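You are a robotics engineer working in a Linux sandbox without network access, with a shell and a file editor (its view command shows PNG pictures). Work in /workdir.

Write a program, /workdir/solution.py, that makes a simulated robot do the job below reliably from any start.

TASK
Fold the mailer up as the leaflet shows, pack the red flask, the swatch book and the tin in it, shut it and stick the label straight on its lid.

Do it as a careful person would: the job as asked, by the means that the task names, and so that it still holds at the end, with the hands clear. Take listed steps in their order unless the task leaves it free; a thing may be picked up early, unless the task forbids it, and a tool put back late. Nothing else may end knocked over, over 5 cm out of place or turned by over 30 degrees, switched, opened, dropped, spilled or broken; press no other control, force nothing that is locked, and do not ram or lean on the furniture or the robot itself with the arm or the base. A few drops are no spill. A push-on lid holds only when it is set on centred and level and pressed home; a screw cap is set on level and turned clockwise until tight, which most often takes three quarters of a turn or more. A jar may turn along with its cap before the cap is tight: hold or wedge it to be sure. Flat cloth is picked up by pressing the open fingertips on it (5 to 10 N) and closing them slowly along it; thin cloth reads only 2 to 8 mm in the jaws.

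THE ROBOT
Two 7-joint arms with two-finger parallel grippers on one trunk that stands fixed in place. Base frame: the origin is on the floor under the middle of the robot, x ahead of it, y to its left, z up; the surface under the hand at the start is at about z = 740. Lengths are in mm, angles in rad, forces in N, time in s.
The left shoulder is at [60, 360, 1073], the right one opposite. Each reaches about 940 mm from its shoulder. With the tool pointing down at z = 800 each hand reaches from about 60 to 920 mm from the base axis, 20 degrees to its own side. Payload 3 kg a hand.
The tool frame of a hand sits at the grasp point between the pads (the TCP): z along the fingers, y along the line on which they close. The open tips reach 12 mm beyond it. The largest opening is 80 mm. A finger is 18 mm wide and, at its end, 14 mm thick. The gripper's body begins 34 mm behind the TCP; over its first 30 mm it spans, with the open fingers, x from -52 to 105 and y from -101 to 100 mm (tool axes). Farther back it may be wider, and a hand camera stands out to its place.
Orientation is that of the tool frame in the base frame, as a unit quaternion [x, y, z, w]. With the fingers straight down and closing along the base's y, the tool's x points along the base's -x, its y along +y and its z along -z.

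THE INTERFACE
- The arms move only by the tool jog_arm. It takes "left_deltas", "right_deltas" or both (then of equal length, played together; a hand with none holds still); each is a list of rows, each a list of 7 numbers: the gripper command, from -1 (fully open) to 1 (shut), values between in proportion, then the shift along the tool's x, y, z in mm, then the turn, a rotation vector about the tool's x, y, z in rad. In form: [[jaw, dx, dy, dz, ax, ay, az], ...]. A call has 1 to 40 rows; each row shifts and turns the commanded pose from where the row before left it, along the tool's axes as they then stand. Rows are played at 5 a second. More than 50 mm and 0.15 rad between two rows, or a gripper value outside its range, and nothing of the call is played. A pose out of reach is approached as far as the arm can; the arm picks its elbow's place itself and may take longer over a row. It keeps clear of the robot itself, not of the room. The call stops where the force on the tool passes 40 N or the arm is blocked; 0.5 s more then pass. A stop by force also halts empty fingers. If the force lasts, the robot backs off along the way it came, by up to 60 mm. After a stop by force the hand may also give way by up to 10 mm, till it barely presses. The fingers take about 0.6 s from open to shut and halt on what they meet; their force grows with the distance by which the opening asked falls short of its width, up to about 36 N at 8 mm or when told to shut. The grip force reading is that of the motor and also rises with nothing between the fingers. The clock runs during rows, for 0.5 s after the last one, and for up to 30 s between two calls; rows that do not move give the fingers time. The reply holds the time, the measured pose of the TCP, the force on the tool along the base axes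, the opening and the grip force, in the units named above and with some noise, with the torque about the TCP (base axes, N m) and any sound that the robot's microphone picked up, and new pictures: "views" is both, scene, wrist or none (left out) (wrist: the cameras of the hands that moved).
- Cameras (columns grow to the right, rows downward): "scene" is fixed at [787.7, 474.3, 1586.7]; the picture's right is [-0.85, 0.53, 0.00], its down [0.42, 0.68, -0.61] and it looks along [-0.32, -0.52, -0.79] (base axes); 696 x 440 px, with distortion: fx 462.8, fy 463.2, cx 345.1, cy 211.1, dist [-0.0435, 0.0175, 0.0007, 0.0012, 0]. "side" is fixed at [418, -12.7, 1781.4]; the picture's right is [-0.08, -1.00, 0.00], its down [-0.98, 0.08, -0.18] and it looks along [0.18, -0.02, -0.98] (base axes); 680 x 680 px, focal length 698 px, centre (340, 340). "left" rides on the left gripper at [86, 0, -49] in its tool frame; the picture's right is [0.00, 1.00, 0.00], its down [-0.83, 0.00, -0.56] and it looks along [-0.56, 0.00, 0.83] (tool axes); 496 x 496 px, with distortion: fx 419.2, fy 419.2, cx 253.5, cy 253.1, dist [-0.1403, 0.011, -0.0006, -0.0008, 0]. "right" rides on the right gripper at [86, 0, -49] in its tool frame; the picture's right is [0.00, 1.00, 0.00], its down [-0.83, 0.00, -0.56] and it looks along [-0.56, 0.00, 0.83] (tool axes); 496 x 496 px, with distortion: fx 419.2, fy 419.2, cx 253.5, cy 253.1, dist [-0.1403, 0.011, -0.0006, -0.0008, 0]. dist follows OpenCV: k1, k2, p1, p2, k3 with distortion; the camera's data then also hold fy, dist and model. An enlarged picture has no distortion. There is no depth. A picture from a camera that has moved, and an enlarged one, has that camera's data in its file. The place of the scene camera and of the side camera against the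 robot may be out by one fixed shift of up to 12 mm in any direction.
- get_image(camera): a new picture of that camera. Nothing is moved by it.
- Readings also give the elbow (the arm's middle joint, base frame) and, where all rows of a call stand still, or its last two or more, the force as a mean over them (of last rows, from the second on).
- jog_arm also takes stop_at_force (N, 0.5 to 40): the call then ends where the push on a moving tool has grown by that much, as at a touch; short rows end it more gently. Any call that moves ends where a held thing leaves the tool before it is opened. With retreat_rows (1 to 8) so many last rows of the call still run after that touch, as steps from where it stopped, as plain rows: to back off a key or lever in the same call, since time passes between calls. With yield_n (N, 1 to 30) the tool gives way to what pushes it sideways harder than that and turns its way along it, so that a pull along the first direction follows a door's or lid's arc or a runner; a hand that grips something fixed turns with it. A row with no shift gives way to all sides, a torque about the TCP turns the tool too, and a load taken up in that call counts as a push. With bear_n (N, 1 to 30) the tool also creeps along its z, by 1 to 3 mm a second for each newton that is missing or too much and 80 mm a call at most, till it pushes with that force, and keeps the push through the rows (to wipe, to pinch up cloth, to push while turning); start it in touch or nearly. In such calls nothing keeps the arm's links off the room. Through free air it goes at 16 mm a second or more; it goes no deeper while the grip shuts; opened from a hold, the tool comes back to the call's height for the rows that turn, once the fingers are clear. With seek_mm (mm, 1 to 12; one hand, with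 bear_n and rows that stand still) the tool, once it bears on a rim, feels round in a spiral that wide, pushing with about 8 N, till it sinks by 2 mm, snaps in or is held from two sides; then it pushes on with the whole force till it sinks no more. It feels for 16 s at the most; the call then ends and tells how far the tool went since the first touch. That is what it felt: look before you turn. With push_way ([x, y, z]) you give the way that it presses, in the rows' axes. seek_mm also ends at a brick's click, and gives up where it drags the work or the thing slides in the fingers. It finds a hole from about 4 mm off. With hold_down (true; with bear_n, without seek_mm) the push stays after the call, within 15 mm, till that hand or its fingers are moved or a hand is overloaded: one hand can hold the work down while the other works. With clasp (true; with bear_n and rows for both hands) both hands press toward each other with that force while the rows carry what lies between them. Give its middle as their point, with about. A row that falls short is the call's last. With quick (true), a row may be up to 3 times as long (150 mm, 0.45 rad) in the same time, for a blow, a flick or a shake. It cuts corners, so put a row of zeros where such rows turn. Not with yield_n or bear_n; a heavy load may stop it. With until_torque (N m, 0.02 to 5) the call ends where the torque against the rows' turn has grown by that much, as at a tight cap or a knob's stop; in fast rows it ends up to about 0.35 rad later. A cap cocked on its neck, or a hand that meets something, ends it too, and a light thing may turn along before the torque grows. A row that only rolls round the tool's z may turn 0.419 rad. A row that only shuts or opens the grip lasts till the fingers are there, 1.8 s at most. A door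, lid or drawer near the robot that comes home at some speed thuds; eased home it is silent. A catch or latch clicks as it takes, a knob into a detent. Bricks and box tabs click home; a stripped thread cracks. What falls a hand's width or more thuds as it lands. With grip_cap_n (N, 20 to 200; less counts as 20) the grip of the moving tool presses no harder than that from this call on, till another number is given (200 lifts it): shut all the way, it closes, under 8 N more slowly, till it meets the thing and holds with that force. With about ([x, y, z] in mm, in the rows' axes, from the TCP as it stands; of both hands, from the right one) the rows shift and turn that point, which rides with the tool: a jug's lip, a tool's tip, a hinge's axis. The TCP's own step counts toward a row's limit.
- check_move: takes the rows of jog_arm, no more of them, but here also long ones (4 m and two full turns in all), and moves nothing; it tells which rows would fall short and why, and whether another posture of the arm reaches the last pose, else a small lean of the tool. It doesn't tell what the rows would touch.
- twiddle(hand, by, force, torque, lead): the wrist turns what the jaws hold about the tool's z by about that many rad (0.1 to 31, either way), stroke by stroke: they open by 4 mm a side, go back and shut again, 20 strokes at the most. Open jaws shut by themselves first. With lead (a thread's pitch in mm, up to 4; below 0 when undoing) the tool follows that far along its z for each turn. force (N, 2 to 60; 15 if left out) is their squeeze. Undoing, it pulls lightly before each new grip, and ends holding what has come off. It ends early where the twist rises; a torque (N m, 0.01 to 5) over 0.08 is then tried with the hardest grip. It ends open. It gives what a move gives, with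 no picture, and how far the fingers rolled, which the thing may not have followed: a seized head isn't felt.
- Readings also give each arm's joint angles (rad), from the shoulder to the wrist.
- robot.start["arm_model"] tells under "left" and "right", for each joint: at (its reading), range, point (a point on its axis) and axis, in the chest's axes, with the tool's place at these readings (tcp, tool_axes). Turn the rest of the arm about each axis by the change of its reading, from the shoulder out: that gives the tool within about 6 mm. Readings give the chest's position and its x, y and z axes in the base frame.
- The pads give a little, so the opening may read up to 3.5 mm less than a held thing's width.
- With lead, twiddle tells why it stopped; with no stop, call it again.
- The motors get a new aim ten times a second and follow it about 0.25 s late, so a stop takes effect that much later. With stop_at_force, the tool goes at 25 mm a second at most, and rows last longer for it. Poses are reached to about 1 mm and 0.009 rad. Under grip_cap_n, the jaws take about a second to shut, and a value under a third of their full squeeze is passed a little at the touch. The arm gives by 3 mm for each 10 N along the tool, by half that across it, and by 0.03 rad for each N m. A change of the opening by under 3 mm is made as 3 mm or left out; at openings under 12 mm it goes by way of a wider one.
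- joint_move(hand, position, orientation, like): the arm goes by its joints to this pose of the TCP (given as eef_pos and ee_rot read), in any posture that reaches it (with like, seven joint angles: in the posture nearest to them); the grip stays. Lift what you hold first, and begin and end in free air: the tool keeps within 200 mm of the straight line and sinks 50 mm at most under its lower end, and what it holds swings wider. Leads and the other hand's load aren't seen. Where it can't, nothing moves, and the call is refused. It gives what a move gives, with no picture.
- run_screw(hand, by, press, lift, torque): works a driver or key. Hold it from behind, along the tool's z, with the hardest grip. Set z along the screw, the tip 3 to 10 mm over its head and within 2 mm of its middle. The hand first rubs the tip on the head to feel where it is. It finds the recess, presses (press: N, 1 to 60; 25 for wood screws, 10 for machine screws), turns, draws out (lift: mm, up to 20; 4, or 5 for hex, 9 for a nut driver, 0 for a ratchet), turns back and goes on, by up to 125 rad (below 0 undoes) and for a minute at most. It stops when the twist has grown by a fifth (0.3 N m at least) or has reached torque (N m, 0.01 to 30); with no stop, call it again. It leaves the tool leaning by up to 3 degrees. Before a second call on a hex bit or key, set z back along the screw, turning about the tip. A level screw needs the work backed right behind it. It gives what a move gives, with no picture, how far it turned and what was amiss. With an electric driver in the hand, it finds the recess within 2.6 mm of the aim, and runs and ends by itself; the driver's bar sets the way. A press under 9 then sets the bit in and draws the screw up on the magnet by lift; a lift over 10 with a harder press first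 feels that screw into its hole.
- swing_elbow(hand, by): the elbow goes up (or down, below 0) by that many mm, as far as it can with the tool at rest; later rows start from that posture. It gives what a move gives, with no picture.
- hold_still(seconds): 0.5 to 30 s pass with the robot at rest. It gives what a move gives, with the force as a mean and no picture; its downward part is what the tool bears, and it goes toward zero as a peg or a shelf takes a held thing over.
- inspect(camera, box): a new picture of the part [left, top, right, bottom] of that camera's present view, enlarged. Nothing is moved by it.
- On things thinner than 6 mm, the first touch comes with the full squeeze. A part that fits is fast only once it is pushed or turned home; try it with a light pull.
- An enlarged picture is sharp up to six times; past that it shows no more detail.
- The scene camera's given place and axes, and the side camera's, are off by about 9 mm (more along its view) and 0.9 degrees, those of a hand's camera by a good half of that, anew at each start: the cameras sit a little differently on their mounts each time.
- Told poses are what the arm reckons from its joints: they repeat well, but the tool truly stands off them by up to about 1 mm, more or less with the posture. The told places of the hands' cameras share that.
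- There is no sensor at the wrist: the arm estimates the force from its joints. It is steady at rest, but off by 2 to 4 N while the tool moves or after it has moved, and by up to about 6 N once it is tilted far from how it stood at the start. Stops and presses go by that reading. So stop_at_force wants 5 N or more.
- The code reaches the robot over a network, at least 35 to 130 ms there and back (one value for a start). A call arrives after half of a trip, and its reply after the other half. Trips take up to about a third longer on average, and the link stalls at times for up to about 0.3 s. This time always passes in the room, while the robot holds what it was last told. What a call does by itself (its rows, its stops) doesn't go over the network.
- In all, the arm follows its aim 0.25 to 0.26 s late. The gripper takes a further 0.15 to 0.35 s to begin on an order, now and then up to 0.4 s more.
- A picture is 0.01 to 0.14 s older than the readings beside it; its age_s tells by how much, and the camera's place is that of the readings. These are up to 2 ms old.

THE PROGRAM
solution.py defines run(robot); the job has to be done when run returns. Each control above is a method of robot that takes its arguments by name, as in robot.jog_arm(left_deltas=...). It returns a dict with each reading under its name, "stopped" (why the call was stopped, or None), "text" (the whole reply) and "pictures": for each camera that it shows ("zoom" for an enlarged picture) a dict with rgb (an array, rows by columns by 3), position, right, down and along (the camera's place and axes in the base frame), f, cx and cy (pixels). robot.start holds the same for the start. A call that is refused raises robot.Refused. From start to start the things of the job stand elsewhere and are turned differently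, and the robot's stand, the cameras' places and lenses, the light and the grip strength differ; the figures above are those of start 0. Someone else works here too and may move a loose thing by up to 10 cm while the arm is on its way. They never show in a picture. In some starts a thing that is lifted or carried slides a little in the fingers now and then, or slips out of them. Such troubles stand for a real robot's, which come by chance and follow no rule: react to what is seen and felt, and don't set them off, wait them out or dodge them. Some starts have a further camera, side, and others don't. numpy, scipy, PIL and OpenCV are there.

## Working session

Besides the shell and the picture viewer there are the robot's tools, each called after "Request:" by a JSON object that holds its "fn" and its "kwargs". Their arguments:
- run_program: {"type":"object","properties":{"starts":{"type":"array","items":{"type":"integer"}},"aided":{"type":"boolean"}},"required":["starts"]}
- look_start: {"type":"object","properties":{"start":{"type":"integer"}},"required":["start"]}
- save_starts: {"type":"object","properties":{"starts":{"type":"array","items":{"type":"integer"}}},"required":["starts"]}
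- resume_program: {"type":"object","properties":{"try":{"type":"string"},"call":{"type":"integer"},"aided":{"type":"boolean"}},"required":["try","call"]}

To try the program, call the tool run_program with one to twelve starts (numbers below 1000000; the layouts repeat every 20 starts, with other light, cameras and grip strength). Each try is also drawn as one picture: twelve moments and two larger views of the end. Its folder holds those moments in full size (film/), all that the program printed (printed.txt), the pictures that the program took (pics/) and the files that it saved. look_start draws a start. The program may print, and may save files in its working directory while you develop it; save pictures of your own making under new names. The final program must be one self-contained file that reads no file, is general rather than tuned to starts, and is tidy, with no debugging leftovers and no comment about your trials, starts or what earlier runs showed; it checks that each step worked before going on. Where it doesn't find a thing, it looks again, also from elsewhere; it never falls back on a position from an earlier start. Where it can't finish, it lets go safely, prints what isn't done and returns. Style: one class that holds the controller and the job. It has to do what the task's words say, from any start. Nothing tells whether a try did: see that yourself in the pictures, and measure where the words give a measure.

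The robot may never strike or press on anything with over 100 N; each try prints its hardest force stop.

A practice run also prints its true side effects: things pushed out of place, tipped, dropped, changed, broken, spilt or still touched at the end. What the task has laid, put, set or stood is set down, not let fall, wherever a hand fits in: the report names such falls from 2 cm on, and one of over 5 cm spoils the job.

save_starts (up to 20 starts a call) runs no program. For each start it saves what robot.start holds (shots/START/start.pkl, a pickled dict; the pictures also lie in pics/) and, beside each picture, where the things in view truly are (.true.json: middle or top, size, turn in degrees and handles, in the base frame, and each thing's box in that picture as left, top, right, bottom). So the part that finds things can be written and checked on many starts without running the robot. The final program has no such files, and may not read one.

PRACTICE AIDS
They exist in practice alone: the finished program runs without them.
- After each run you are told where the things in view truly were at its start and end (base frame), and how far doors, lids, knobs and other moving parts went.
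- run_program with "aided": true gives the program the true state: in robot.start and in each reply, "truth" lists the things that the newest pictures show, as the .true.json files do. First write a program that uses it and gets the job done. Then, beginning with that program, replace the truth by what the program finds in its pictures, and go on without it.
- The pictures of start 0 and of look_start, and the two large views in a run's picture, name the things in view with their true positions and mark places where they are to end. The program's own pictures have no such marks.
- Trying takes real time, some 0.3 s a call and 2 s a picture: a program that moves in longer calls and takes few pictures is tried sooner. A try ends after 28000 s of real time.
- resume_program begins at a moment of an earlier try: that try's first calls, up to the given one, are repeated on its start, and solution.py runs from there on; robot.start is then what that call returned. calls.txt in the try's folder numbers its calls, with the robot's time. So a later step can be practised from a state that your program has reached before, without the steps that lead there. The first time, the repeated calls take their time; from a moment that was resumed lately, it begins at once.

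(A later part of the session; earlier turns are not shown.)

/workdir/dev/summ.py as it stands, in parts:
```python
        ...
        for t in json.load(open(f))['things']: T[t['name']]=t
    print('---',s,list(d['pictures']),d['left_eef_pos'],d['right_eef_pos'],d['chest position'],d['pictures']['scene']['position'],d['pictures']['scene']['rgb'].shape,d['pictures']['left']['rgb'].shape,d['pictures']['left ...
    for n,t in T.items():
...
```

View /workdir/tmp/a.png

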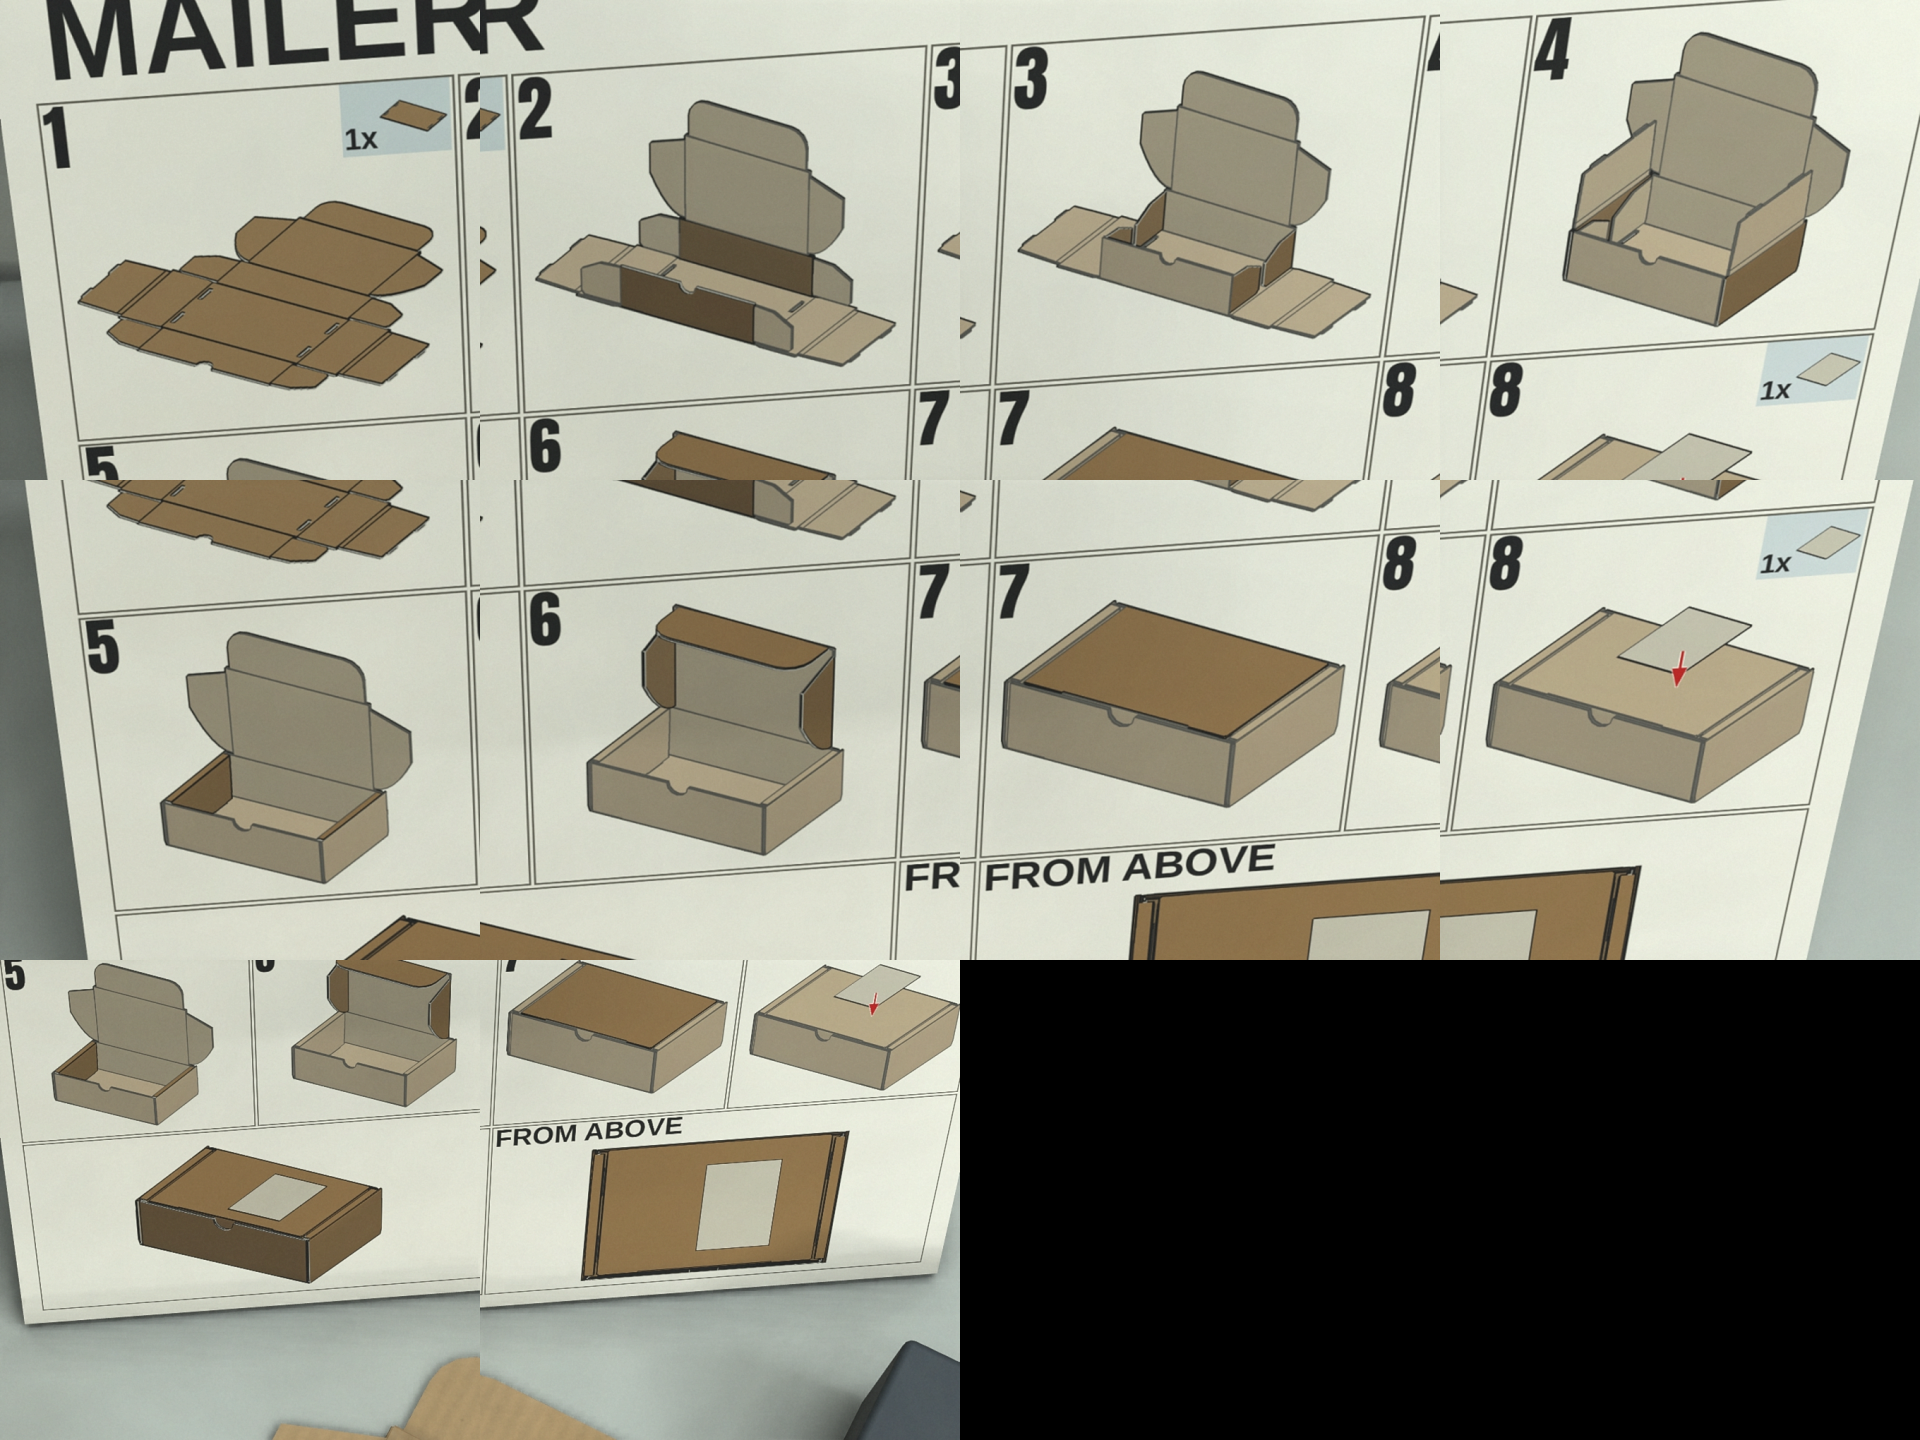

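View /workdir/runs/002_start5/pics/005_zoom.png

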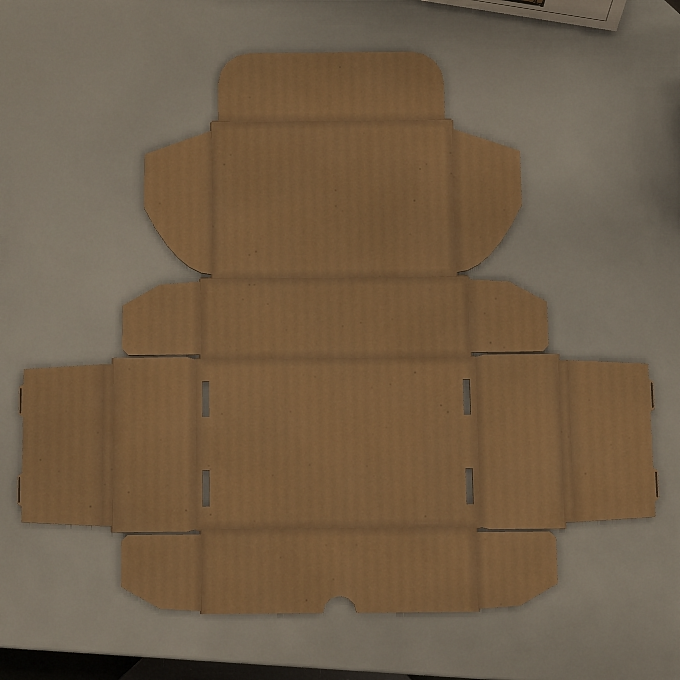

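```bash
cd /workdir; cat > dev/lib.py <<'E'
import numpy as np, cv2, pickle, json, time
from scipy.spatial.transform import Rotation as Rot
np.set_printoptions(precision=1,suppress=True,linewidth=200)
A=lambda *v: np.array(v,float)
def unit(v):
    v=np.asarray(v,float); return v/np.linalg.norm(v)
def rot(axis,deg): return Rot.from_rotvec(unit(axis)*np.radians(deg)).as_matrix()
def T(p,R=np.eye(3)):
    M=np.eye(4); M[:3,:3]=R; M[:3,3]=p; return M
def axes(z,y):
    z=unit(z); y=np.asarray(y,float); y=unit(y-z*(y@z)); return np.column_stack([np.cross(y,z),y,z])
def axes_x(z,x):
    z=unit(z); x=np.asarray(x,float); x=unit(x-z*(x@z)); return np.column_stack([x,np.cross(z,x),z])
DOWN=axes([0,0,-1],[0,1,0])
LOG=open('log.txt','a')
def log(*a):
    print(*a,file=LOG,flush=True)
def jawcmd(mm): return float(np.clip(1-mm/40,-1,1))
class Bot:
    def __init__(s,robot):
        s.r=robot; s.last=dict(robot.start); s.n=0
        s.cmd={h:s.pose(h) for h in('left','right')}
        s.jaw={h:(1.0 if s.last[h+'_finger_force']>10 else jawcmd(s.last[h+'_opening'])) for h in('left','right')}
        s.truth=robot.start.get('truth',[]); s.known={t['name']:t for t in s.truth}
    def pose(s,h): return T(s.last[h+'_eef_pos'],Rot.from_quat(s.last[h+'_ee_rot']).as_matrix())
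    def call(s,name,**k):
        r=getattr(s.r,name)(**k); s.n+=1
        s.last.update(r)
        if r.get('truth'):
            s.truth=r['truth']; s.known.update({t['name']:t for t in s.truth})
        return r
    def angles(s):
        return ' '.join(''.join(w[0] for w in t['name'].split()[1:])+'=%.0f'%t['now'] for t in sorted(s.truth,key=lambda t:t['name']) if 'now' in t)
    def rep(s,tag,hands=('left','right')):
        L=s.last
        m=[t for t in s.truth if t['name']=='mailer']
        log(f"[{s.n}] t={L['t']:.0f} {tag}",*[f"{h[0]}:{np.array(L[h+'_eef_pos'])} F{np.array(L[h+'_contact_force'])} o{L[h+'_opening']:.1f}" for h in hands],L.get('stopped') or '',L.get('sound') or '','|',s.angles(),(m[0]['centre'],m[0]['yaw'],m[0]['tilt']) if m else '')
    def go(s,left=None,right=None,jl=None,jr=None,mm=40,rad=0.14,wait=0,views='none',**k):
        "left/right: pose or list of poses (or (pose,jaw mm))"
        paths={h:(p if isinstance(p,list) else [p]) for h,p in(('left',left),('right',right)) if p is not None}
        for h,j in(('left',jl),('right',jr)):
            if j is not None:
                s.jaw[h]=jawcmd(j); paths.setdefault(h,[s.cmd[h]])
        n=max(len(p) for p in paths.values())
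        rows={h:[] for h in paths}; cur={h:s.cmd[h] for h in paths}
        for i in range(n):
            tg={};m=1
            for h,p in paths.items():
                w=p[min(i,len(p)-1)]; j=s.jaw[h]
                if isinstance(w,tuple): w,j=w[0],jawcmd(w[1])
                d=w[:3,3]-cur[h][:3,3]; rv=Rot.from_matrix(cur[h][:3,:3].T@w[:3,:3]).as_rotvec()
                tg[h]=(w,j,d,rv); m=max(m,int(np.ceil(np.linalg.norm(d)/mm-1e-6)),int(np.ceil(np.linalg.norm(rv)/rad-1e-6)))
            for h,(w,j,d,rv) in tg.items():
                R=cur[h][:3,:3]; j0=s.jaw[h]
                for q in range(m):
                    rows[h].append([float(j0+(j-j0)*(q+1)/m),*map(float,R.T@d/m),*map(float,rv/m)]); R=R@Rot.from_rotvec(rv/m).as_matrix()
                cur[h]=w; s.jaw[h]=j
        for h in rows: rows[h]+=[[s.jaw[h],0,0,0,0,0,0]]*wait
        N=len(next(iter(rows.values())))
        for i in range(0,N,40):
            r=s.call('jog_arm',**{h+'_deltas':v[i:i+40] for h,v in rows.items()},views=views if i+40>=N else 'none',**k)
            if r['stopped']: break
        for h in rows:
            s.cmd[h]=s.pose(h) if (r['stopped'] or 'bear_n' in k or 'yield_n' in k) else cur[h]
        return r
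    def one(s,h,path=None,jaw=None,**k): return s.go(**{h:path,'j'+h[0]:jaw},**k)
    def pic(s,cam,name=None):
        r=s.call('get_image',camera=cam); p=r['pictures'][cam]
        if name: s.save(p,name)
        return p
    def save(s,p,name):
        cv2.imwrite(name+'.png',p['rgb'][:,:,::-1]); pickle.dump(p,open(name+'.pkl','wb'))
    def zoom(s,cam,pt,half_mm,name=None):
        c=s.r.start['pictures'].get(cam) if cam in('side','scene') and cam in s.r.start.get('pictures',{}) else s.pic(cam)
        (u,v),=project(c,[pt]); d=(np.array(pt)-c['position'])@c['along']; w=half_mm*c['f']/d
        H,W=c['rgb'].shape[:2]
        box=[int(max(0,u-w)),int(max(0,v-w)),int(min(W,u+w)),int(min(H,v+w))]
        p=s.call('inspect',camera=cam,box=box)['pictures']['zoom']
        if name: s.save(p,name)
        return p
    def boxframe(s):
        m=s.known['mailer']; return T([m['centre'][0],m['centre'][1],740],rot([0,0,1],m['yaw']))
def project(c,P):
    P=np.asarray(P,float)-c['position']; z=P@c['along']; x=P@c['right']/z; y=P@c['down']/z
    if c.get('dist') is not None:
        k1,k2,p1,p2,k3=c['dist']; r2=x*x+y*y; g=1+r2*(k1+r2*(k2+r2*k3))
        x,y=x*g+2*p1*x*y+p2*(r2+2*x*x),y*g+p1*(r2+2*y*y)+2*p2*x*y
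    return np.stack([c['cx']+c['f']*x,c['cy']+c.get('fy',c['f'])*y],-1)
def rectify(c,F,x0,x1,y0,y1,z,s=2):
    X,Y=np.meshgrid(np.arange(x0,x1,1/s),np.arange(y1,y0,-1/s))
    P=np.stack([X,Y,X*0+z],-1)@F[:3,:3].T+F[:3,3]; uv=project(c,P).astype('float32')
    return cv2.remap(c['rgb'],uv[...,0],uv[...,1],cv2.INTER_CUBIC)
def lookpose(target,direction,dist,right):
    "tool pose whose camera looks at target along direction"
    a=unit(direction); r=np.asarray(right,float); r=unit(r-a*(r@a)); d=np.cross(a,r)
    C=np.column_stack([r,d,a]); Ct=np.column_stack([[0,1,0],unit([-.8265,0,-.563]),unit([-.563,0,.8265])])
    R=C@Ct.T
    return T(np.asarray(target)-a*dist-R@A(86,0,-49),R)
E
cat > dev/mont.py <<'E'
import sys,cv2,numpy as np,glob,os
# usage: mont.py cols size pattern...
cols=int(sys.argv[1]); sz=int(sys.argv[2]); fs=[]
last=sorted(glob.glob('/workdir/runs/*'))[-1]
for p in sys.argv[3:]: fs+=sorted(glob.glob(p if p.startswith(('/','runs','tmp')) else last+'/'+p))
ims=[]
for f in fs:
    i=cv2.imread(f); k=sz/max(i.shape[:2]); i=cv2.resize(i,None,fx=k,fy=k,interpolation=cv2.INTER_AREA if k<1 else cv2.INTER_CUBIC)
    g=min(2.2,200/np.percentile(i,97)); i=np.clip(i*g,0,255).astype('uint8')
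    cv2.putText(i,os.path.basename(f)[:-4],(3,14),0,0.5,(0,255,255),1); ims.append(i)
H=max(i.shape[0] for i in ims); W=max(i.shape[1] for i in ims)
ims=[cv2.copyMakeBorder(i,0,H-i.shape[0],0,W-i.shape[1],0) for i in ims]
while len(ims)%cols: ims.append(ims[0]*0)
cv2.imwrite('/workdir/tmp/a.png',np.vstack([np.hstack(ims[i:i+cols]) for i in range(0,len(ims),cols)]))
E
cat > dev/L <<'E'
#!/bin/bash
d=$(ls -d /workdir/runs/* | tail -1); echo $d; cat $d/log.txt | cut -c1-${1:-400}; grep -A30 Traceback $d/printed.txt | tail -8
E
chmod +x dev/L
cat > solution.py <<'E'
import sys; sys.path.insert(0,'/workdir/dev')
from lib import *
def run(robot):
    b=Bot(robot); F=b.boxframe(); W=lambda *p:(F@A(*p,1))[:3]
    t0=time.time()
    b.rep('start')
    # left camera looks straight down on the blank
    b.go(right=T([450,-450,1050],DOWN))
    for i,(x,y,d) in enumerate([(0,80,420),(-130,0,200),(-80,170,200),(0,-70,150)]):
        r=b.go(left=lookpose(W(x,y,3),[0,0,-1],d,[0,1,0]))
        log(b.cmd['left'][:3,3]); b.rep('look'); b.pic('left',f'b{i}'); b.rep('pic'); log(time.time()-t0)
    log(r['text'])
    # look at the right hand
    P=A(450,-100,950)
    b.go(left=lookpose(P+[0,0,30],[0,-1,-0.0],300,[1,0,0]))
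    b.go(right=T(P,DOWN),jr=30); b.rep('h'); 
    for i,yaw in enumerate([0,-45,-90]):
        b.go(right=T(P,rot([0,0,1],yaw)@DOWN)); b.rep('h')
        b.pic('left',f'h{i}'); pickle.dump(b.pose('right'),open(f'hp{i}.pkl','wb'))
        b.zoom('left',P+[0,0,10],45,f'hz{i}')
    log(time.time()-t0)
E
```

```text
(no output)
```

Request:
{"fn": "run_program", "kwargs": {"starts": [5], "aided": true}}

```text
start 5: the program ran to its end; ended at 28 s after 23 calls; force stops 0; side effects: none; picture: runs/004_start5/film.png
truly, at the start (base frame, mm): mailer middle [343.0, -25.0, 742.0], turned -86.0 degrees; red flask middle [476.0, 262.0, 749.0], turned -54.0 degrees; mailer inside top [347.0, -25.0, 743.0], turned -86.0 degrees; swatch book middle [535.0, 368.0, 748.0], turned 62.0 degrees; tin middle [277.0, 300.0, 749.0], turned -40.0 degrees; label middle [510.0, -332.0, 815.0], turned -77.0 degrees; mailer leaflet middle [756.0, -2.0, 873.0], turned -96.0 degrees; mailer tuck flap middle [587.0, -7.0, 741.0], turned to -0.0 degrees (shut 90.0, open 0.0); mailer right lid wing middle [517.0, -115.0, 742.0], turned to 0.0 degrees (shut 90.0, open 0.0); label feeder middle [554.0, -321.0, 777.0], turned -77.0 degrees; mailer lid middle [509.0, -13.0, 742.0], turned to 0.0 degrees (shut 90.0, open 0.0); mailer right back ear middle [433.0, -133.0, 742.0], turned to -0.0 degrees (shut 90.0, open 0.0); mailer back wall middle [427.0, -19.0, 742.0], turned to -0.1 degrees (shut 90.0, open 0.0); mailer left lid wing middle [503.0, 89.0, 742.0], turned to 0.0 degrees (shut 90.0, open 0.0); long divider middle [560.0, 700.0, 768.0], turned -90.0 degrees; long divider middle [530.0, 700.0, 768.0], turned -90.0 degrees
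truly, at the end (base frame, mm): mailer middle [343.0, -25.0, 742.0], turned -86.0 degrees; red flask middle [476.0, 262.0, 749.0], turned -54.0 degrees; mailer inside top [347.0, -25.0, 743.0], turned -86.0 degrees; swatch book middle [535.0, 368.0, 748.0], turned 62.0 degrees; tin middle [277.0, 300.0, 749.0], turned -40.0 degrees; label middle [510.0, -332.0, 815.0], turned -77.0 degrees; mailer right back ear middle [433.0, -133.0, 742.0], turned to -0.0 degrees (shut 90.0, open 0.0); mailer right lid wing middle [517.0, -115.0, 742.0], turned to 0.0 degrees (shut 90.0, open 0.0); mailer back wall middle [427.0, -19.0, 742.0], turned to -0.1 degrees (shut 90.0, open 0.0); mailer lid middle [509.0, -13.0, 742.0], turned to 0.0 degrees (shut 90.0, open 0.0); mailer right outer wall middle [351.0, -146.0, 742.0], turned to 0.0 degrees (shut 90.0, open 0.0); mailer right wall top middle [354.0, -176.0, 742.0], turned to -0.0 degrees (shut 90.0, open 0.0); mailer right inner wall middle [356.0, -207.0, 742.0], turned to 0.0 degrees (shut 90.0, open 0.0); mailer tuck flap middle [587.0, -7.0, 741.0], turned to -0.0 degrees (shut 90.0, open 0.0); mailer right front ear middle [269.0, -145.0, 742.0], turned to -0.0 degrees (shut 90.0, open 0.0); mailer left back ear middle [417.0, 95.0, 742.0], turned to -0.0 degrees (shut 90.0, open 0.0)
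truly, parts that move: mailer tuck flap turns from 90 (shut) to 0 (open) degrees: -0 at the start, -0 to -0 on the way, -0 at the end; mailer right lid wing turns from 90 (shut) to 0 (open) degrees: 0 at the start, 0 to 0 on the way, 0 at the end; mailer lid turns from 90 (shut) to 0 (open) degrees: 0 at the start, 0 to 0 on the way, 0 at the end; mailer right back ear turns from 90 (shut) to 0 (open) degrees: -0 at the start, -0 to -0 on the way, -0 at the end; mailer back wall turns from 90 (shut) to 0 (open) degrees: -0.1 at the start, -0.1 to -0.1 on the way, -0.1 at the end; mailer left lid wing turns from 90 (shut) to 0 (open) degrees: 0 at the start, 0 to 0 on the way, 0 at the end; mailer right inner wall turns from 90 (shut) to 0 (open) degrees: 0 at the start, 0 to 0 on the way, 0 at the end; mailer left back ear turns from 90 (shut) to 0 (open) degrees: -0 at the start, -0 to -0 on the way, -0 at the end
```

```bash
cd /workdir; dev/L; python3 dev/mont.py 3 496 'h[012].png' 'hz*.png'
```

```text
/workdir/runs/004_start5
[0] t=0 start l:[ 566.7  409.  1029.5] F[0. 0. 0.] o80.1 r:[ 679.2 -129.5  998.7] F[0. 0. 0.] o80.1   | bw=-0 llw=0 l=0 rbe=-0 rlw=0 tf=-0 ([343.0, -25.0, 742.0], -86.0, 0)
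[ 466.3  -19.4 1074.1]
[2] t=6 look l:[ 466.   -20.3 1074.2] F[1.  0.  0.3] o80.1 r:[ 451.6 -449.3 1049.6] F[0.  1.5 0. ] o80.1   | bw=-0 lbe=-0 llw=0 l=0 rbe=-0 rlw=0 row=0 tf=-0 ([343.0, -25.0, 742.0], -86.0, 0)
[3] t=6 pic l:[ 466.   -20.3 1074.2] F[1.  0.  0.3] o80.1 r:[ 451.6 -449.3 1049.6] F[0.  1.5 0. ] o80.1   | bw=-0 lbe=-0 llw=0 l=0 rbe=-0 rlw=0 row=0 tf=-0 ([343.0, -25.0, 742.0], -86.0, 0)
6.215510129928589
[377.4 104.7 854.1]
[4] t=9 look l:[377.2 104.9 854.8] F[0.4 0.6 1.6] o80.1 r:[ 451.5 -449.  1049.7] F[0.  1.5 0.2] o80.1   | bw=-0 fw=-0 lbe=-0 lfe=-0 liw=0 llw=0 low=0 lwt=-0 l=0 tf=-0 ([343.0, -25.0, 742.0], -86.0, 0)
[5] t=9 pic l:[377.2 104.9 854.8] F[0.4 0.6 1.6] o80.1 r:[ 451.5 -449.  1049.7] F[0.  1.5 0.2] o80.1   | bw=-0 fw=-0 lbe=-0 lfe=-0 liw=0 llw=0 low=0 lwt=-0 l=0 tf=-0 ([343.0, -25.0, 742.0], -86.0, 0)
8.054206371307373
[550.5  66.7 854.1]
[6] t=10 look l:[550.4  66.7 854.5] F[0.2 0.6 1.3] o80.1 r:[ 451.4 -448.9 1049.8] F[-0.1  1.9  0.5] o80.1   | bw=-0 lbe=-0 llw=0 low=0 lwt=-0 l=0 rbe=-0 rlw=0 tf=-0 ([343.0, -25.0, 742.0], -86.0, 0)
[7] t=10 pic l:[550.4  66.7 854.5] F[0.2 0.6 1.3] o80.1 r:[ 451.4 -448.9 1049.8] F[-0.1  1.9  0.5] o80.1   | bw=-0 lbe=-0 llw=0 low=0 lwt=-0 l=0 rbe=-0 rlw=0 tf=-0 ([343.0, -25.0, 742.0], -86.0, 0)
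10.123277187347412
[316.7 -29.9 804.1]
[8] t=13 look l:[316.5 -30.4 805. ] F[ 2.2  0.9 -1. ] o80.1 r:[ 451.4 -449.1 1049.7] F[-0.2  1.1  0.7] o80.1   | bw=-0 fw=-0 lbe=-0 lfe=-0 low=0 lwt=-0 rbe=-0 rfe=-0 row=0 rwt=-0 ([343.0, -25.0, 742.0], -86.0, 0)
[9] t=13 pic l:[316.5 -30.4 805. ] F[ 2.2  0.9 -1. ] o80.1 r:[ 451.4 -449.1 1049.7] F[-0.2  1.1  0.7] o80.1   | bw=-0 fw=-0 lbe=-0 lfe=-0 low=0 lwt=-0 rbe=-0 rfe=-0 row=0 rwt=-0 ([343.0, -25.0, 742.0], -86.0, 0)
12.81593918800354
t: 12.7
left_eef_pos: [316.5, -30.4, 805.0]
left_ee_rot: [-0.001, 0.956, 0.0, -0.295]
left_contact_force: [2.2, 0.9, -1.0]
left_torque: [-0.41, 0.18, -0.08]
left_opening: 80.1
left_finger_force: 0.0
left_joint angles: [0.421, 0.497, 0.428, 2.21, 0.3, 0.909, 0.607]
left_elbow: [244.0, 240.0, 1314.9]
right_eef_pos: [451.4, -449.1, 1049.7]
right_ee_rot: [0.0, 1.0, 0.0, 0.0]
right_contact_force: [-0.2, 1.1, 0.7]
right_torque: [-0.31, 0.24, 0.23]
right_opening: 80.1
right_finger_force: 0.0
right_joint angles: [-0.017, -0.429, -0.197, 2.564, -0.098, 1.004, -0.145]
right_elbow: [0.9, -375.1, 1394.2]
left joints allow a turn about the tool's z of: [5.061, -1.571]
chest position: [-0.1, -0.2, 1072.8]
chest axes: [[1.0, 0.0, 0.0], [0.0, 1.0, 0.0001], [0.0, -0.0001, 1.0]]
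[11] t=20 h l:[ 449.7  111.2 1024.1] F[-0.8 -1.9  0.6] o80.1 r:[450.4 -99.9 949.4] F[-0.3  0.5 -0.8] o29.9   | bw=-0 lbe=-0 l=0 rbe=-0 rfe=-0 riw=0 rlw=0 row=0 rwt=-0 tf=-0 ([343.0, -25.0, 742.0], -86.0, 0)
[12] t=22 h l:[ 449.7  111.2 1024.1] F[-0.9 -1.9  0.7] o80.1 r:[450.4 -99.9 949.4] F[-0.3  0.4 -0.7] o29.9   | bw=-0 lbe=-0 l=0 rbe=-0 rfe=-0 riw=0 rlw=0 row=0 rwt=-0 tf=-0 ([343.0, -25.0, 742.0], -86.0, 0)
[16] t=24 h l:[ 449.7  111.2 1024.1] F[-0.9 -1.8  0.8] o80.1 r:[450.3 -99.9 949.5] F[-0.2  0.5  0.6] o29.9   | bw=-0 lbe=-0 l=0 rbe=-0 rfe=-0 riw=0 rlw=0 row=0 rwt=-0 tf=-0 ([343.0, -25.0, 742.0], -86.0, 0)
[20] t=28 h l:[ 449.7  111.2 1024.1] F[ 0.5 -0.5  1.6] o80.1 r:[450.1 -99.2 949.1] F[0.9 1.3 0.3] o29.9   | bw=-0 lbe=-0 l=0 rbe=-0 rfe=-0 riw=0 rlw=0 row=0 rwt=-0 tf=-0 ([343.0, -25.0, 742.0], -86.0, 0)
33.82954168319702
```

View /workdir/tmp/a.png

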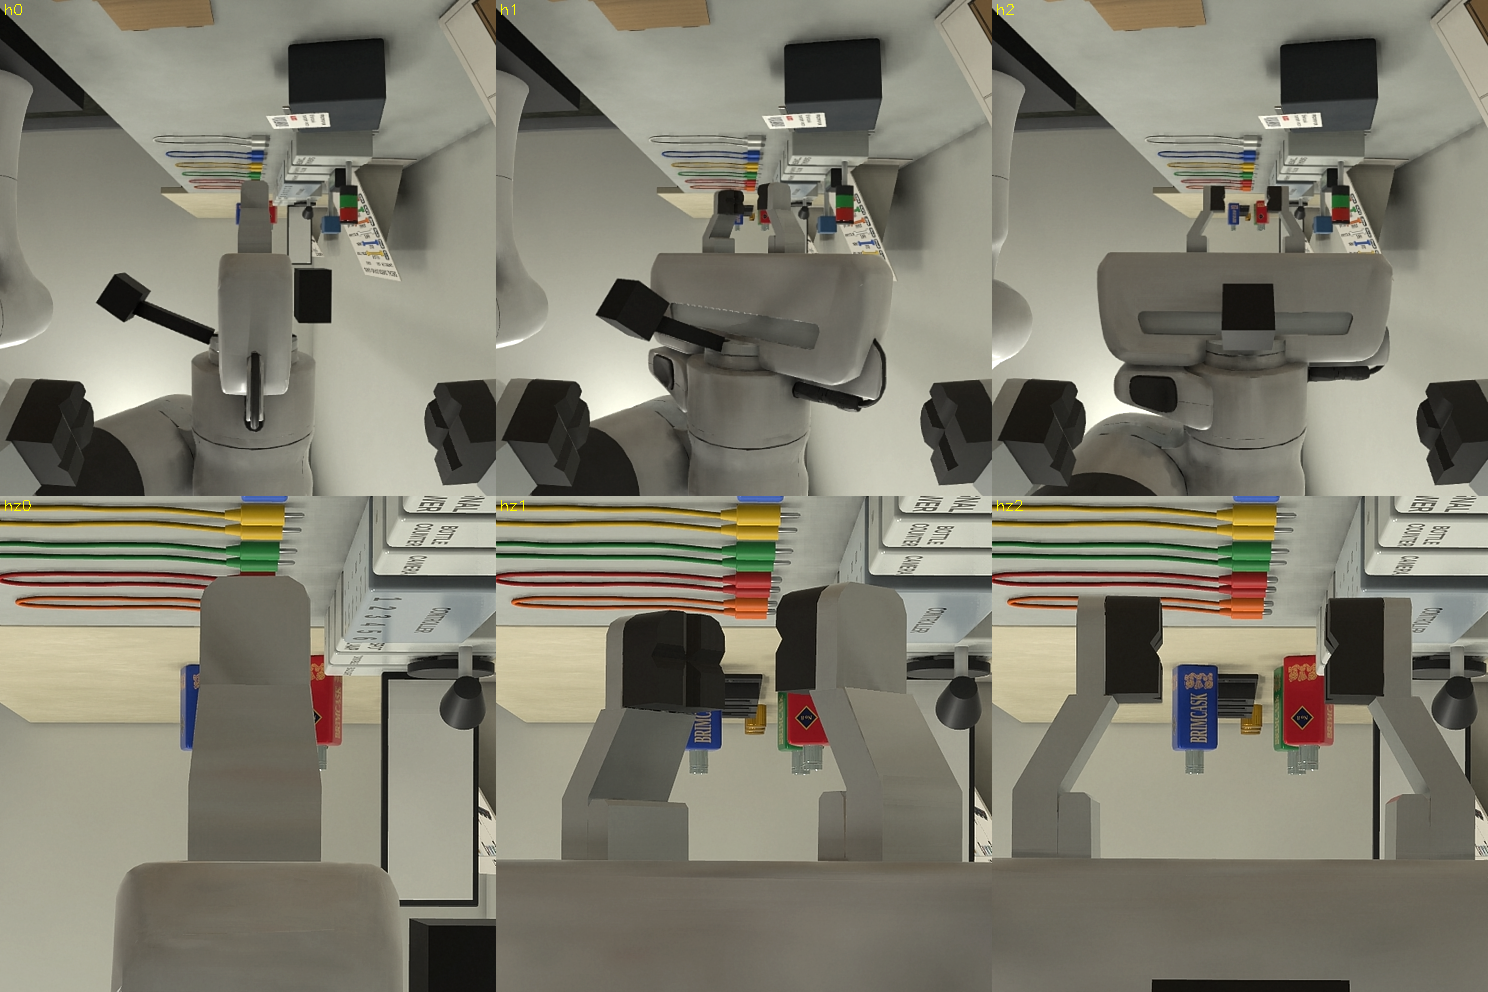

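```bash
cd /workdir/tmp; cat > r.py <<'E'
import sys; sys.path.insert(0,'/workdir/dev')
from lib import *
F=T([343,-25,740],rot([0,0,1],-85.9))
c=pickle.load(open('../runs/004_start5/b0.pkl','rb'))
s=3
im=rectify(c,F,-230,230,-130,290,3,s)[:,:,::-1]
im=np.clip(im*1.5,0,255).astype('uint8').copy()
for x in range(-220,230,20):
    cv2.putText(im,str(x),((x+230)*s-12,12),0,0.4,(0,255,255),1)
    for y in range(-120,290,20):
        cv2.circle(im,((x+230)*s,(290-y)*s),1,(255,255,0),-1)
for y in range(-120,290,20): cv2.putText(im,str(y),(0,(290-y)*s+4),0,0.4,(0,255,255),1)
cv2.imwrite('a.png',im)
E
python3 r.py; cd ..; cp tmp/a.png tmp/b.png; python3 dev/mont.py 3 496 'b[123].png'
```

```text
(no output)
```

View /workdir/tmp/b.png

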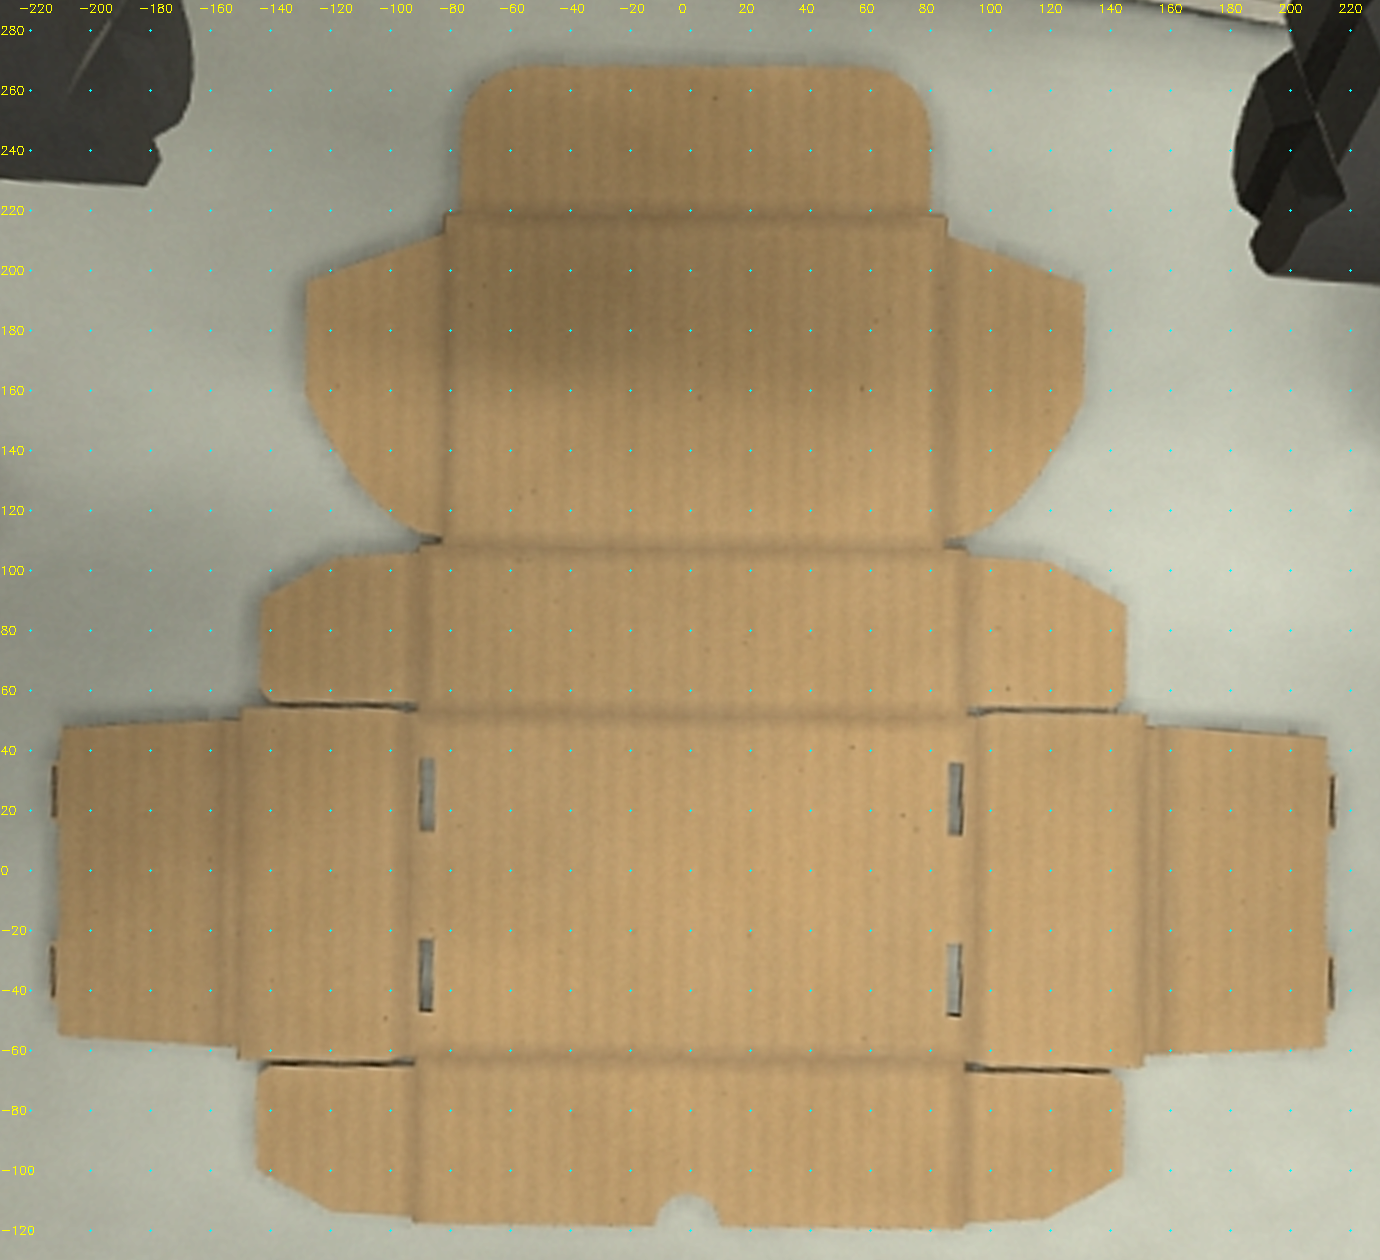

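View /workdir/tmp/a.png

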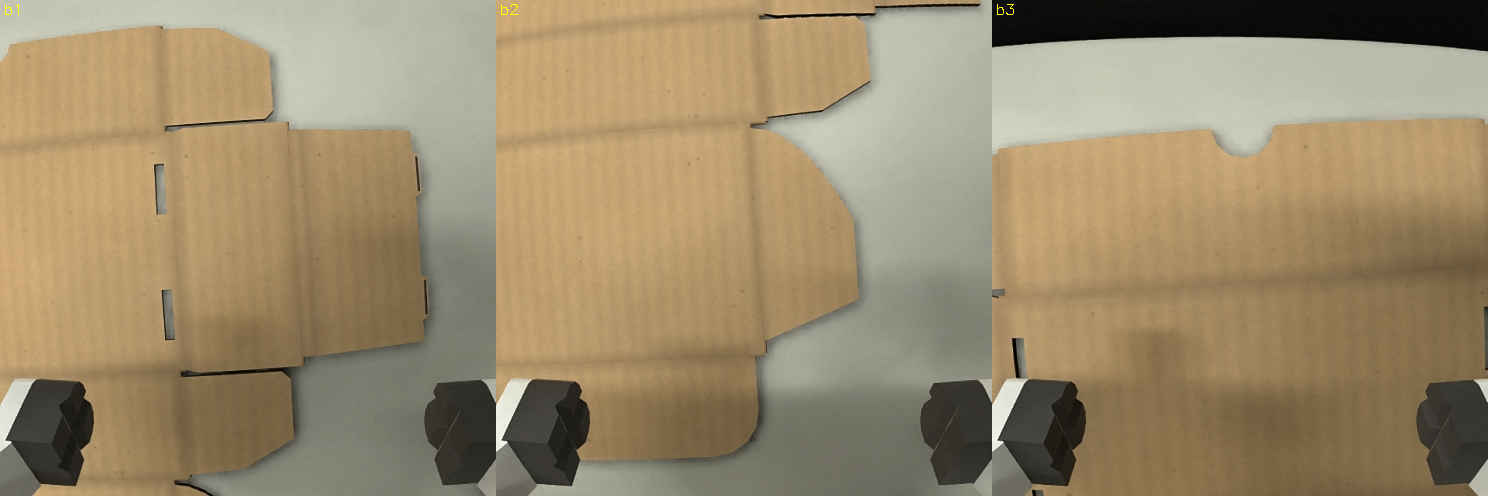

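```bash
cd /workdir; cat > solution.py <<'E'
import sys; sys.path.insert(0,'/workdir/dev')
from lib import *
def run(robot):
    b=Bot(robot); F=b.boxframe(); W=lambda *p:(F@A(*p,1))[:3]
    Rb=F[:3,:3]
    RL=Rb@axes_x([0,0,-1],[0,-1,0]); RR=Rb@axes_x([0,0,-1],[1,0,0])
    b.go(right=T(W(50,165,60),RR),left=T(W(-150,180,60),RL),jl=0,jr=0)
    b.go(right=T(W(50,165,22),RR),left=T(W(-150,180,20),RL)); b.rep('above')
    b.go(left=T(W(-150,180,5),RL),mm=2,stop_at_force=6); b.rep('table',['left']); zt=b.pose('left')[2,3]-740
    b.go(right=b.cmd['right'],wait=8,bear_n=10,hold_down=True); b.rep('hold'); log(b.last['text'][-400:])
    z=12.6
    b.go(left=T(W(-150,180,z),RL),wait=2); b.rep('lvl',['left'])
    for x in (-145,-143,-142,-141,-140):
        b.go(left=T(W(x,180,z),RL),wait=2); b.rep(f'x{x}',['left'])
    def P(a,r): return T(W(-82-14-r*np.cos(np.radians(a)),180,z+r*np.sin(np.radians(a))),RL)
    for a in (5,10,20,30,45):
        b.go(left=P(a,44),wait=2); b.rep(f'a{a}',['left'])
    b.pic('scene','s1')
    b.go(left=T(W(-160,180,z+31),RL),wait=2); b.rep('off',['left'])
    b.call('hold_still',seconds=3); b.rep('3s',['left'])
    for x in (-110,-96,-85,-75,-65):
        b.go(left=T(W(-160,180,z+15),RL)); 
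        b.go(left=T(W(x,180,z+15),RL),wait=2,mm=10); b.rep(f'push{x}',['left'])
        b.go(left=T(W(-160,180,z+15),RL),wait=2,mm=20); b.rep('off',['left'])
    b.call('hold_still',seconds=10); b.rep('10s',['left'])
    b.pic('scene','s2')
E
```

```text
(no output)
```

Request:
{"fn": "run_program", "kwargs": {"starts": [5], "aided": true}}

```text
start 5: the program ran to its end; ended at 63 s after 35 calls; force stops 1, the hardest at 40 N; side effects: none; picture: runs/005_start5/film.png
truly, at the start (base frame, mm): mailer middle [343.0, -25.0, 742.0], turned -86.0 degrees; red flask middle [476.0, 262.0, 749.0], turned -54.0 degrees; mailer inside top [347.0, -25.0, 743.0], turned -86.0 degrees; swatch book middle [535.0, 368.0, 748.0], turned 62.0 degrees; tin middle [277.0, 300.0, 749.0], turned -40.0 degrees; label middle [510.0, -332.0, 815.0], turned -77.0 degrees; mailer leaflet middle [756.0, -2.0, 873.0], turned -96.0 degrees; mailer tuck flap middle [587.0, -7.0, 741.0], turned to -0.0 degrees (shut 90.0, open 0.0); mailer right lid wing middle [517.0, -115.0, 742.0], turned to 0.0 degrees (shut 90.0, open 0.0); label feeder middle [554.0, -321.0, 777.0], turned -77.0 degrees; mailer lid middle [509.0, -13.0, 742.0], turned to 0.0 degrees (shut 90.0, open 0.0); mailer right back ear middle [433.0, -133.0, 742.0], turned to -0.0 degrees (shut 90.0, open 0.0); mailer back wall middle [427.0, -19.0, 742.0], turned to -0.1 degrees (shut 90.0, open 0.0); mailer left lid wing middle [503.0, 89.0, 742.0], turned to 0.0 degrees (shut 90.0, open 0.0); long divider middle [560.0, 700.0, 768.0], turned -90.0 degrees; long divider middle [530.0, 700.0, 768.0], turned -90.0 degrees
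truly, at the end (base frame, mm): mailer middle [342.0, -53.0, 742.0], turned -91.0 degrees; red flask middle [476.0, 262.0, 749.0], turned -54.0 degrees; mailer inside top [346.0, -53.0, 743.0], turned -91.0 degrees; swatch book middle [535.0, 368.0, 748.0], turned 62.0 degrees; tin middle [277.0, 300.0, 749.0], turned -40.0 degrees; label middle [510.0, -332.0, 815.0], turned -77.0 degrees; mailer lid middle [508.0, -56.0, 741.0], turned to 0.0 degrees (shut 90.0, open 0.0); mailer tuck flap middle [587.0, -57.0, 742.0], turned to 0.3 degrees (shut 90.0, open 0.0); mailer back wall middle [426.0, -54.0, 742.0], turned to -0.0 degrees (shut 90.0, open 0.0); mailer right lid wing middle [508.0, -158.0, 742.0], turned to 0.3 degrees (shut 90.0, open 0.0); mailer left lid wing middle [511.0, 46.0, 746.0], turned to 13.7 degrees (shut 90.0, open 0.0); mailer left back ear middle [427.0, 60.0, 742.0], turned to 0.3 degrees (shut 90.0, open 0.0); mailer right back ear middle [423.0, -169.0, 742.0], turned to 0.2 degrees (shut 90.0, open 0.0); mailer left inner wall middle [345.0, 129.0, 742.0], turned to 0.0 degrees (shut 90.0, open 0.0); mailer left wall top middle [345.0, 99.0, 742.0], turned to 0.0 degrees (shut 90.0, open 0.0); mailer left outer wall middle [344.0, 68.0, 742.0], turned to -0.0 degrees (shut 90.0, open 0.0)
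truly, parts that move: mailer tuck flap turns from 90 (shut) to 0 (open) degrees: -0 at the start, -0 to 0.3 on the way, 0.3 at the end; mailer right lid wing turns from 90 (shut) to 0 (open) degrees: 0 at the start, 0 to 0.3 on the way, 0.3 at the end; mailer lid turns from 90 (shut) to 0 (open) degrees: 0 at the start, 0 to 0 on the way, 0 at the end; mailer right back ear turns from 90 (shut) to 0 (open) degrees: -0 at the start, -0 to 0.2 on the way, 0.2 at the end; mailer back wall turns from 90 (shut) to 0 (open) degrees: -0.1 at the start, -0.1 to -0 on the way, -0 at the end; mailer left lid wing turns from 90 (shut) to 0 (open) degrees: 0 at the start, 0 to 43.3 on the way, 13.7 at the end; mailer left back ear turns from 90 (shut) to 0 (open) degrees: -0 at the start, -0 to 0.4 on the way, 0.3 at the end; mailer right outer wall turns from 90 (shut) to 0 (open) degrees: 0 at the start, 0 to 0 on the way, 0 at the end
```

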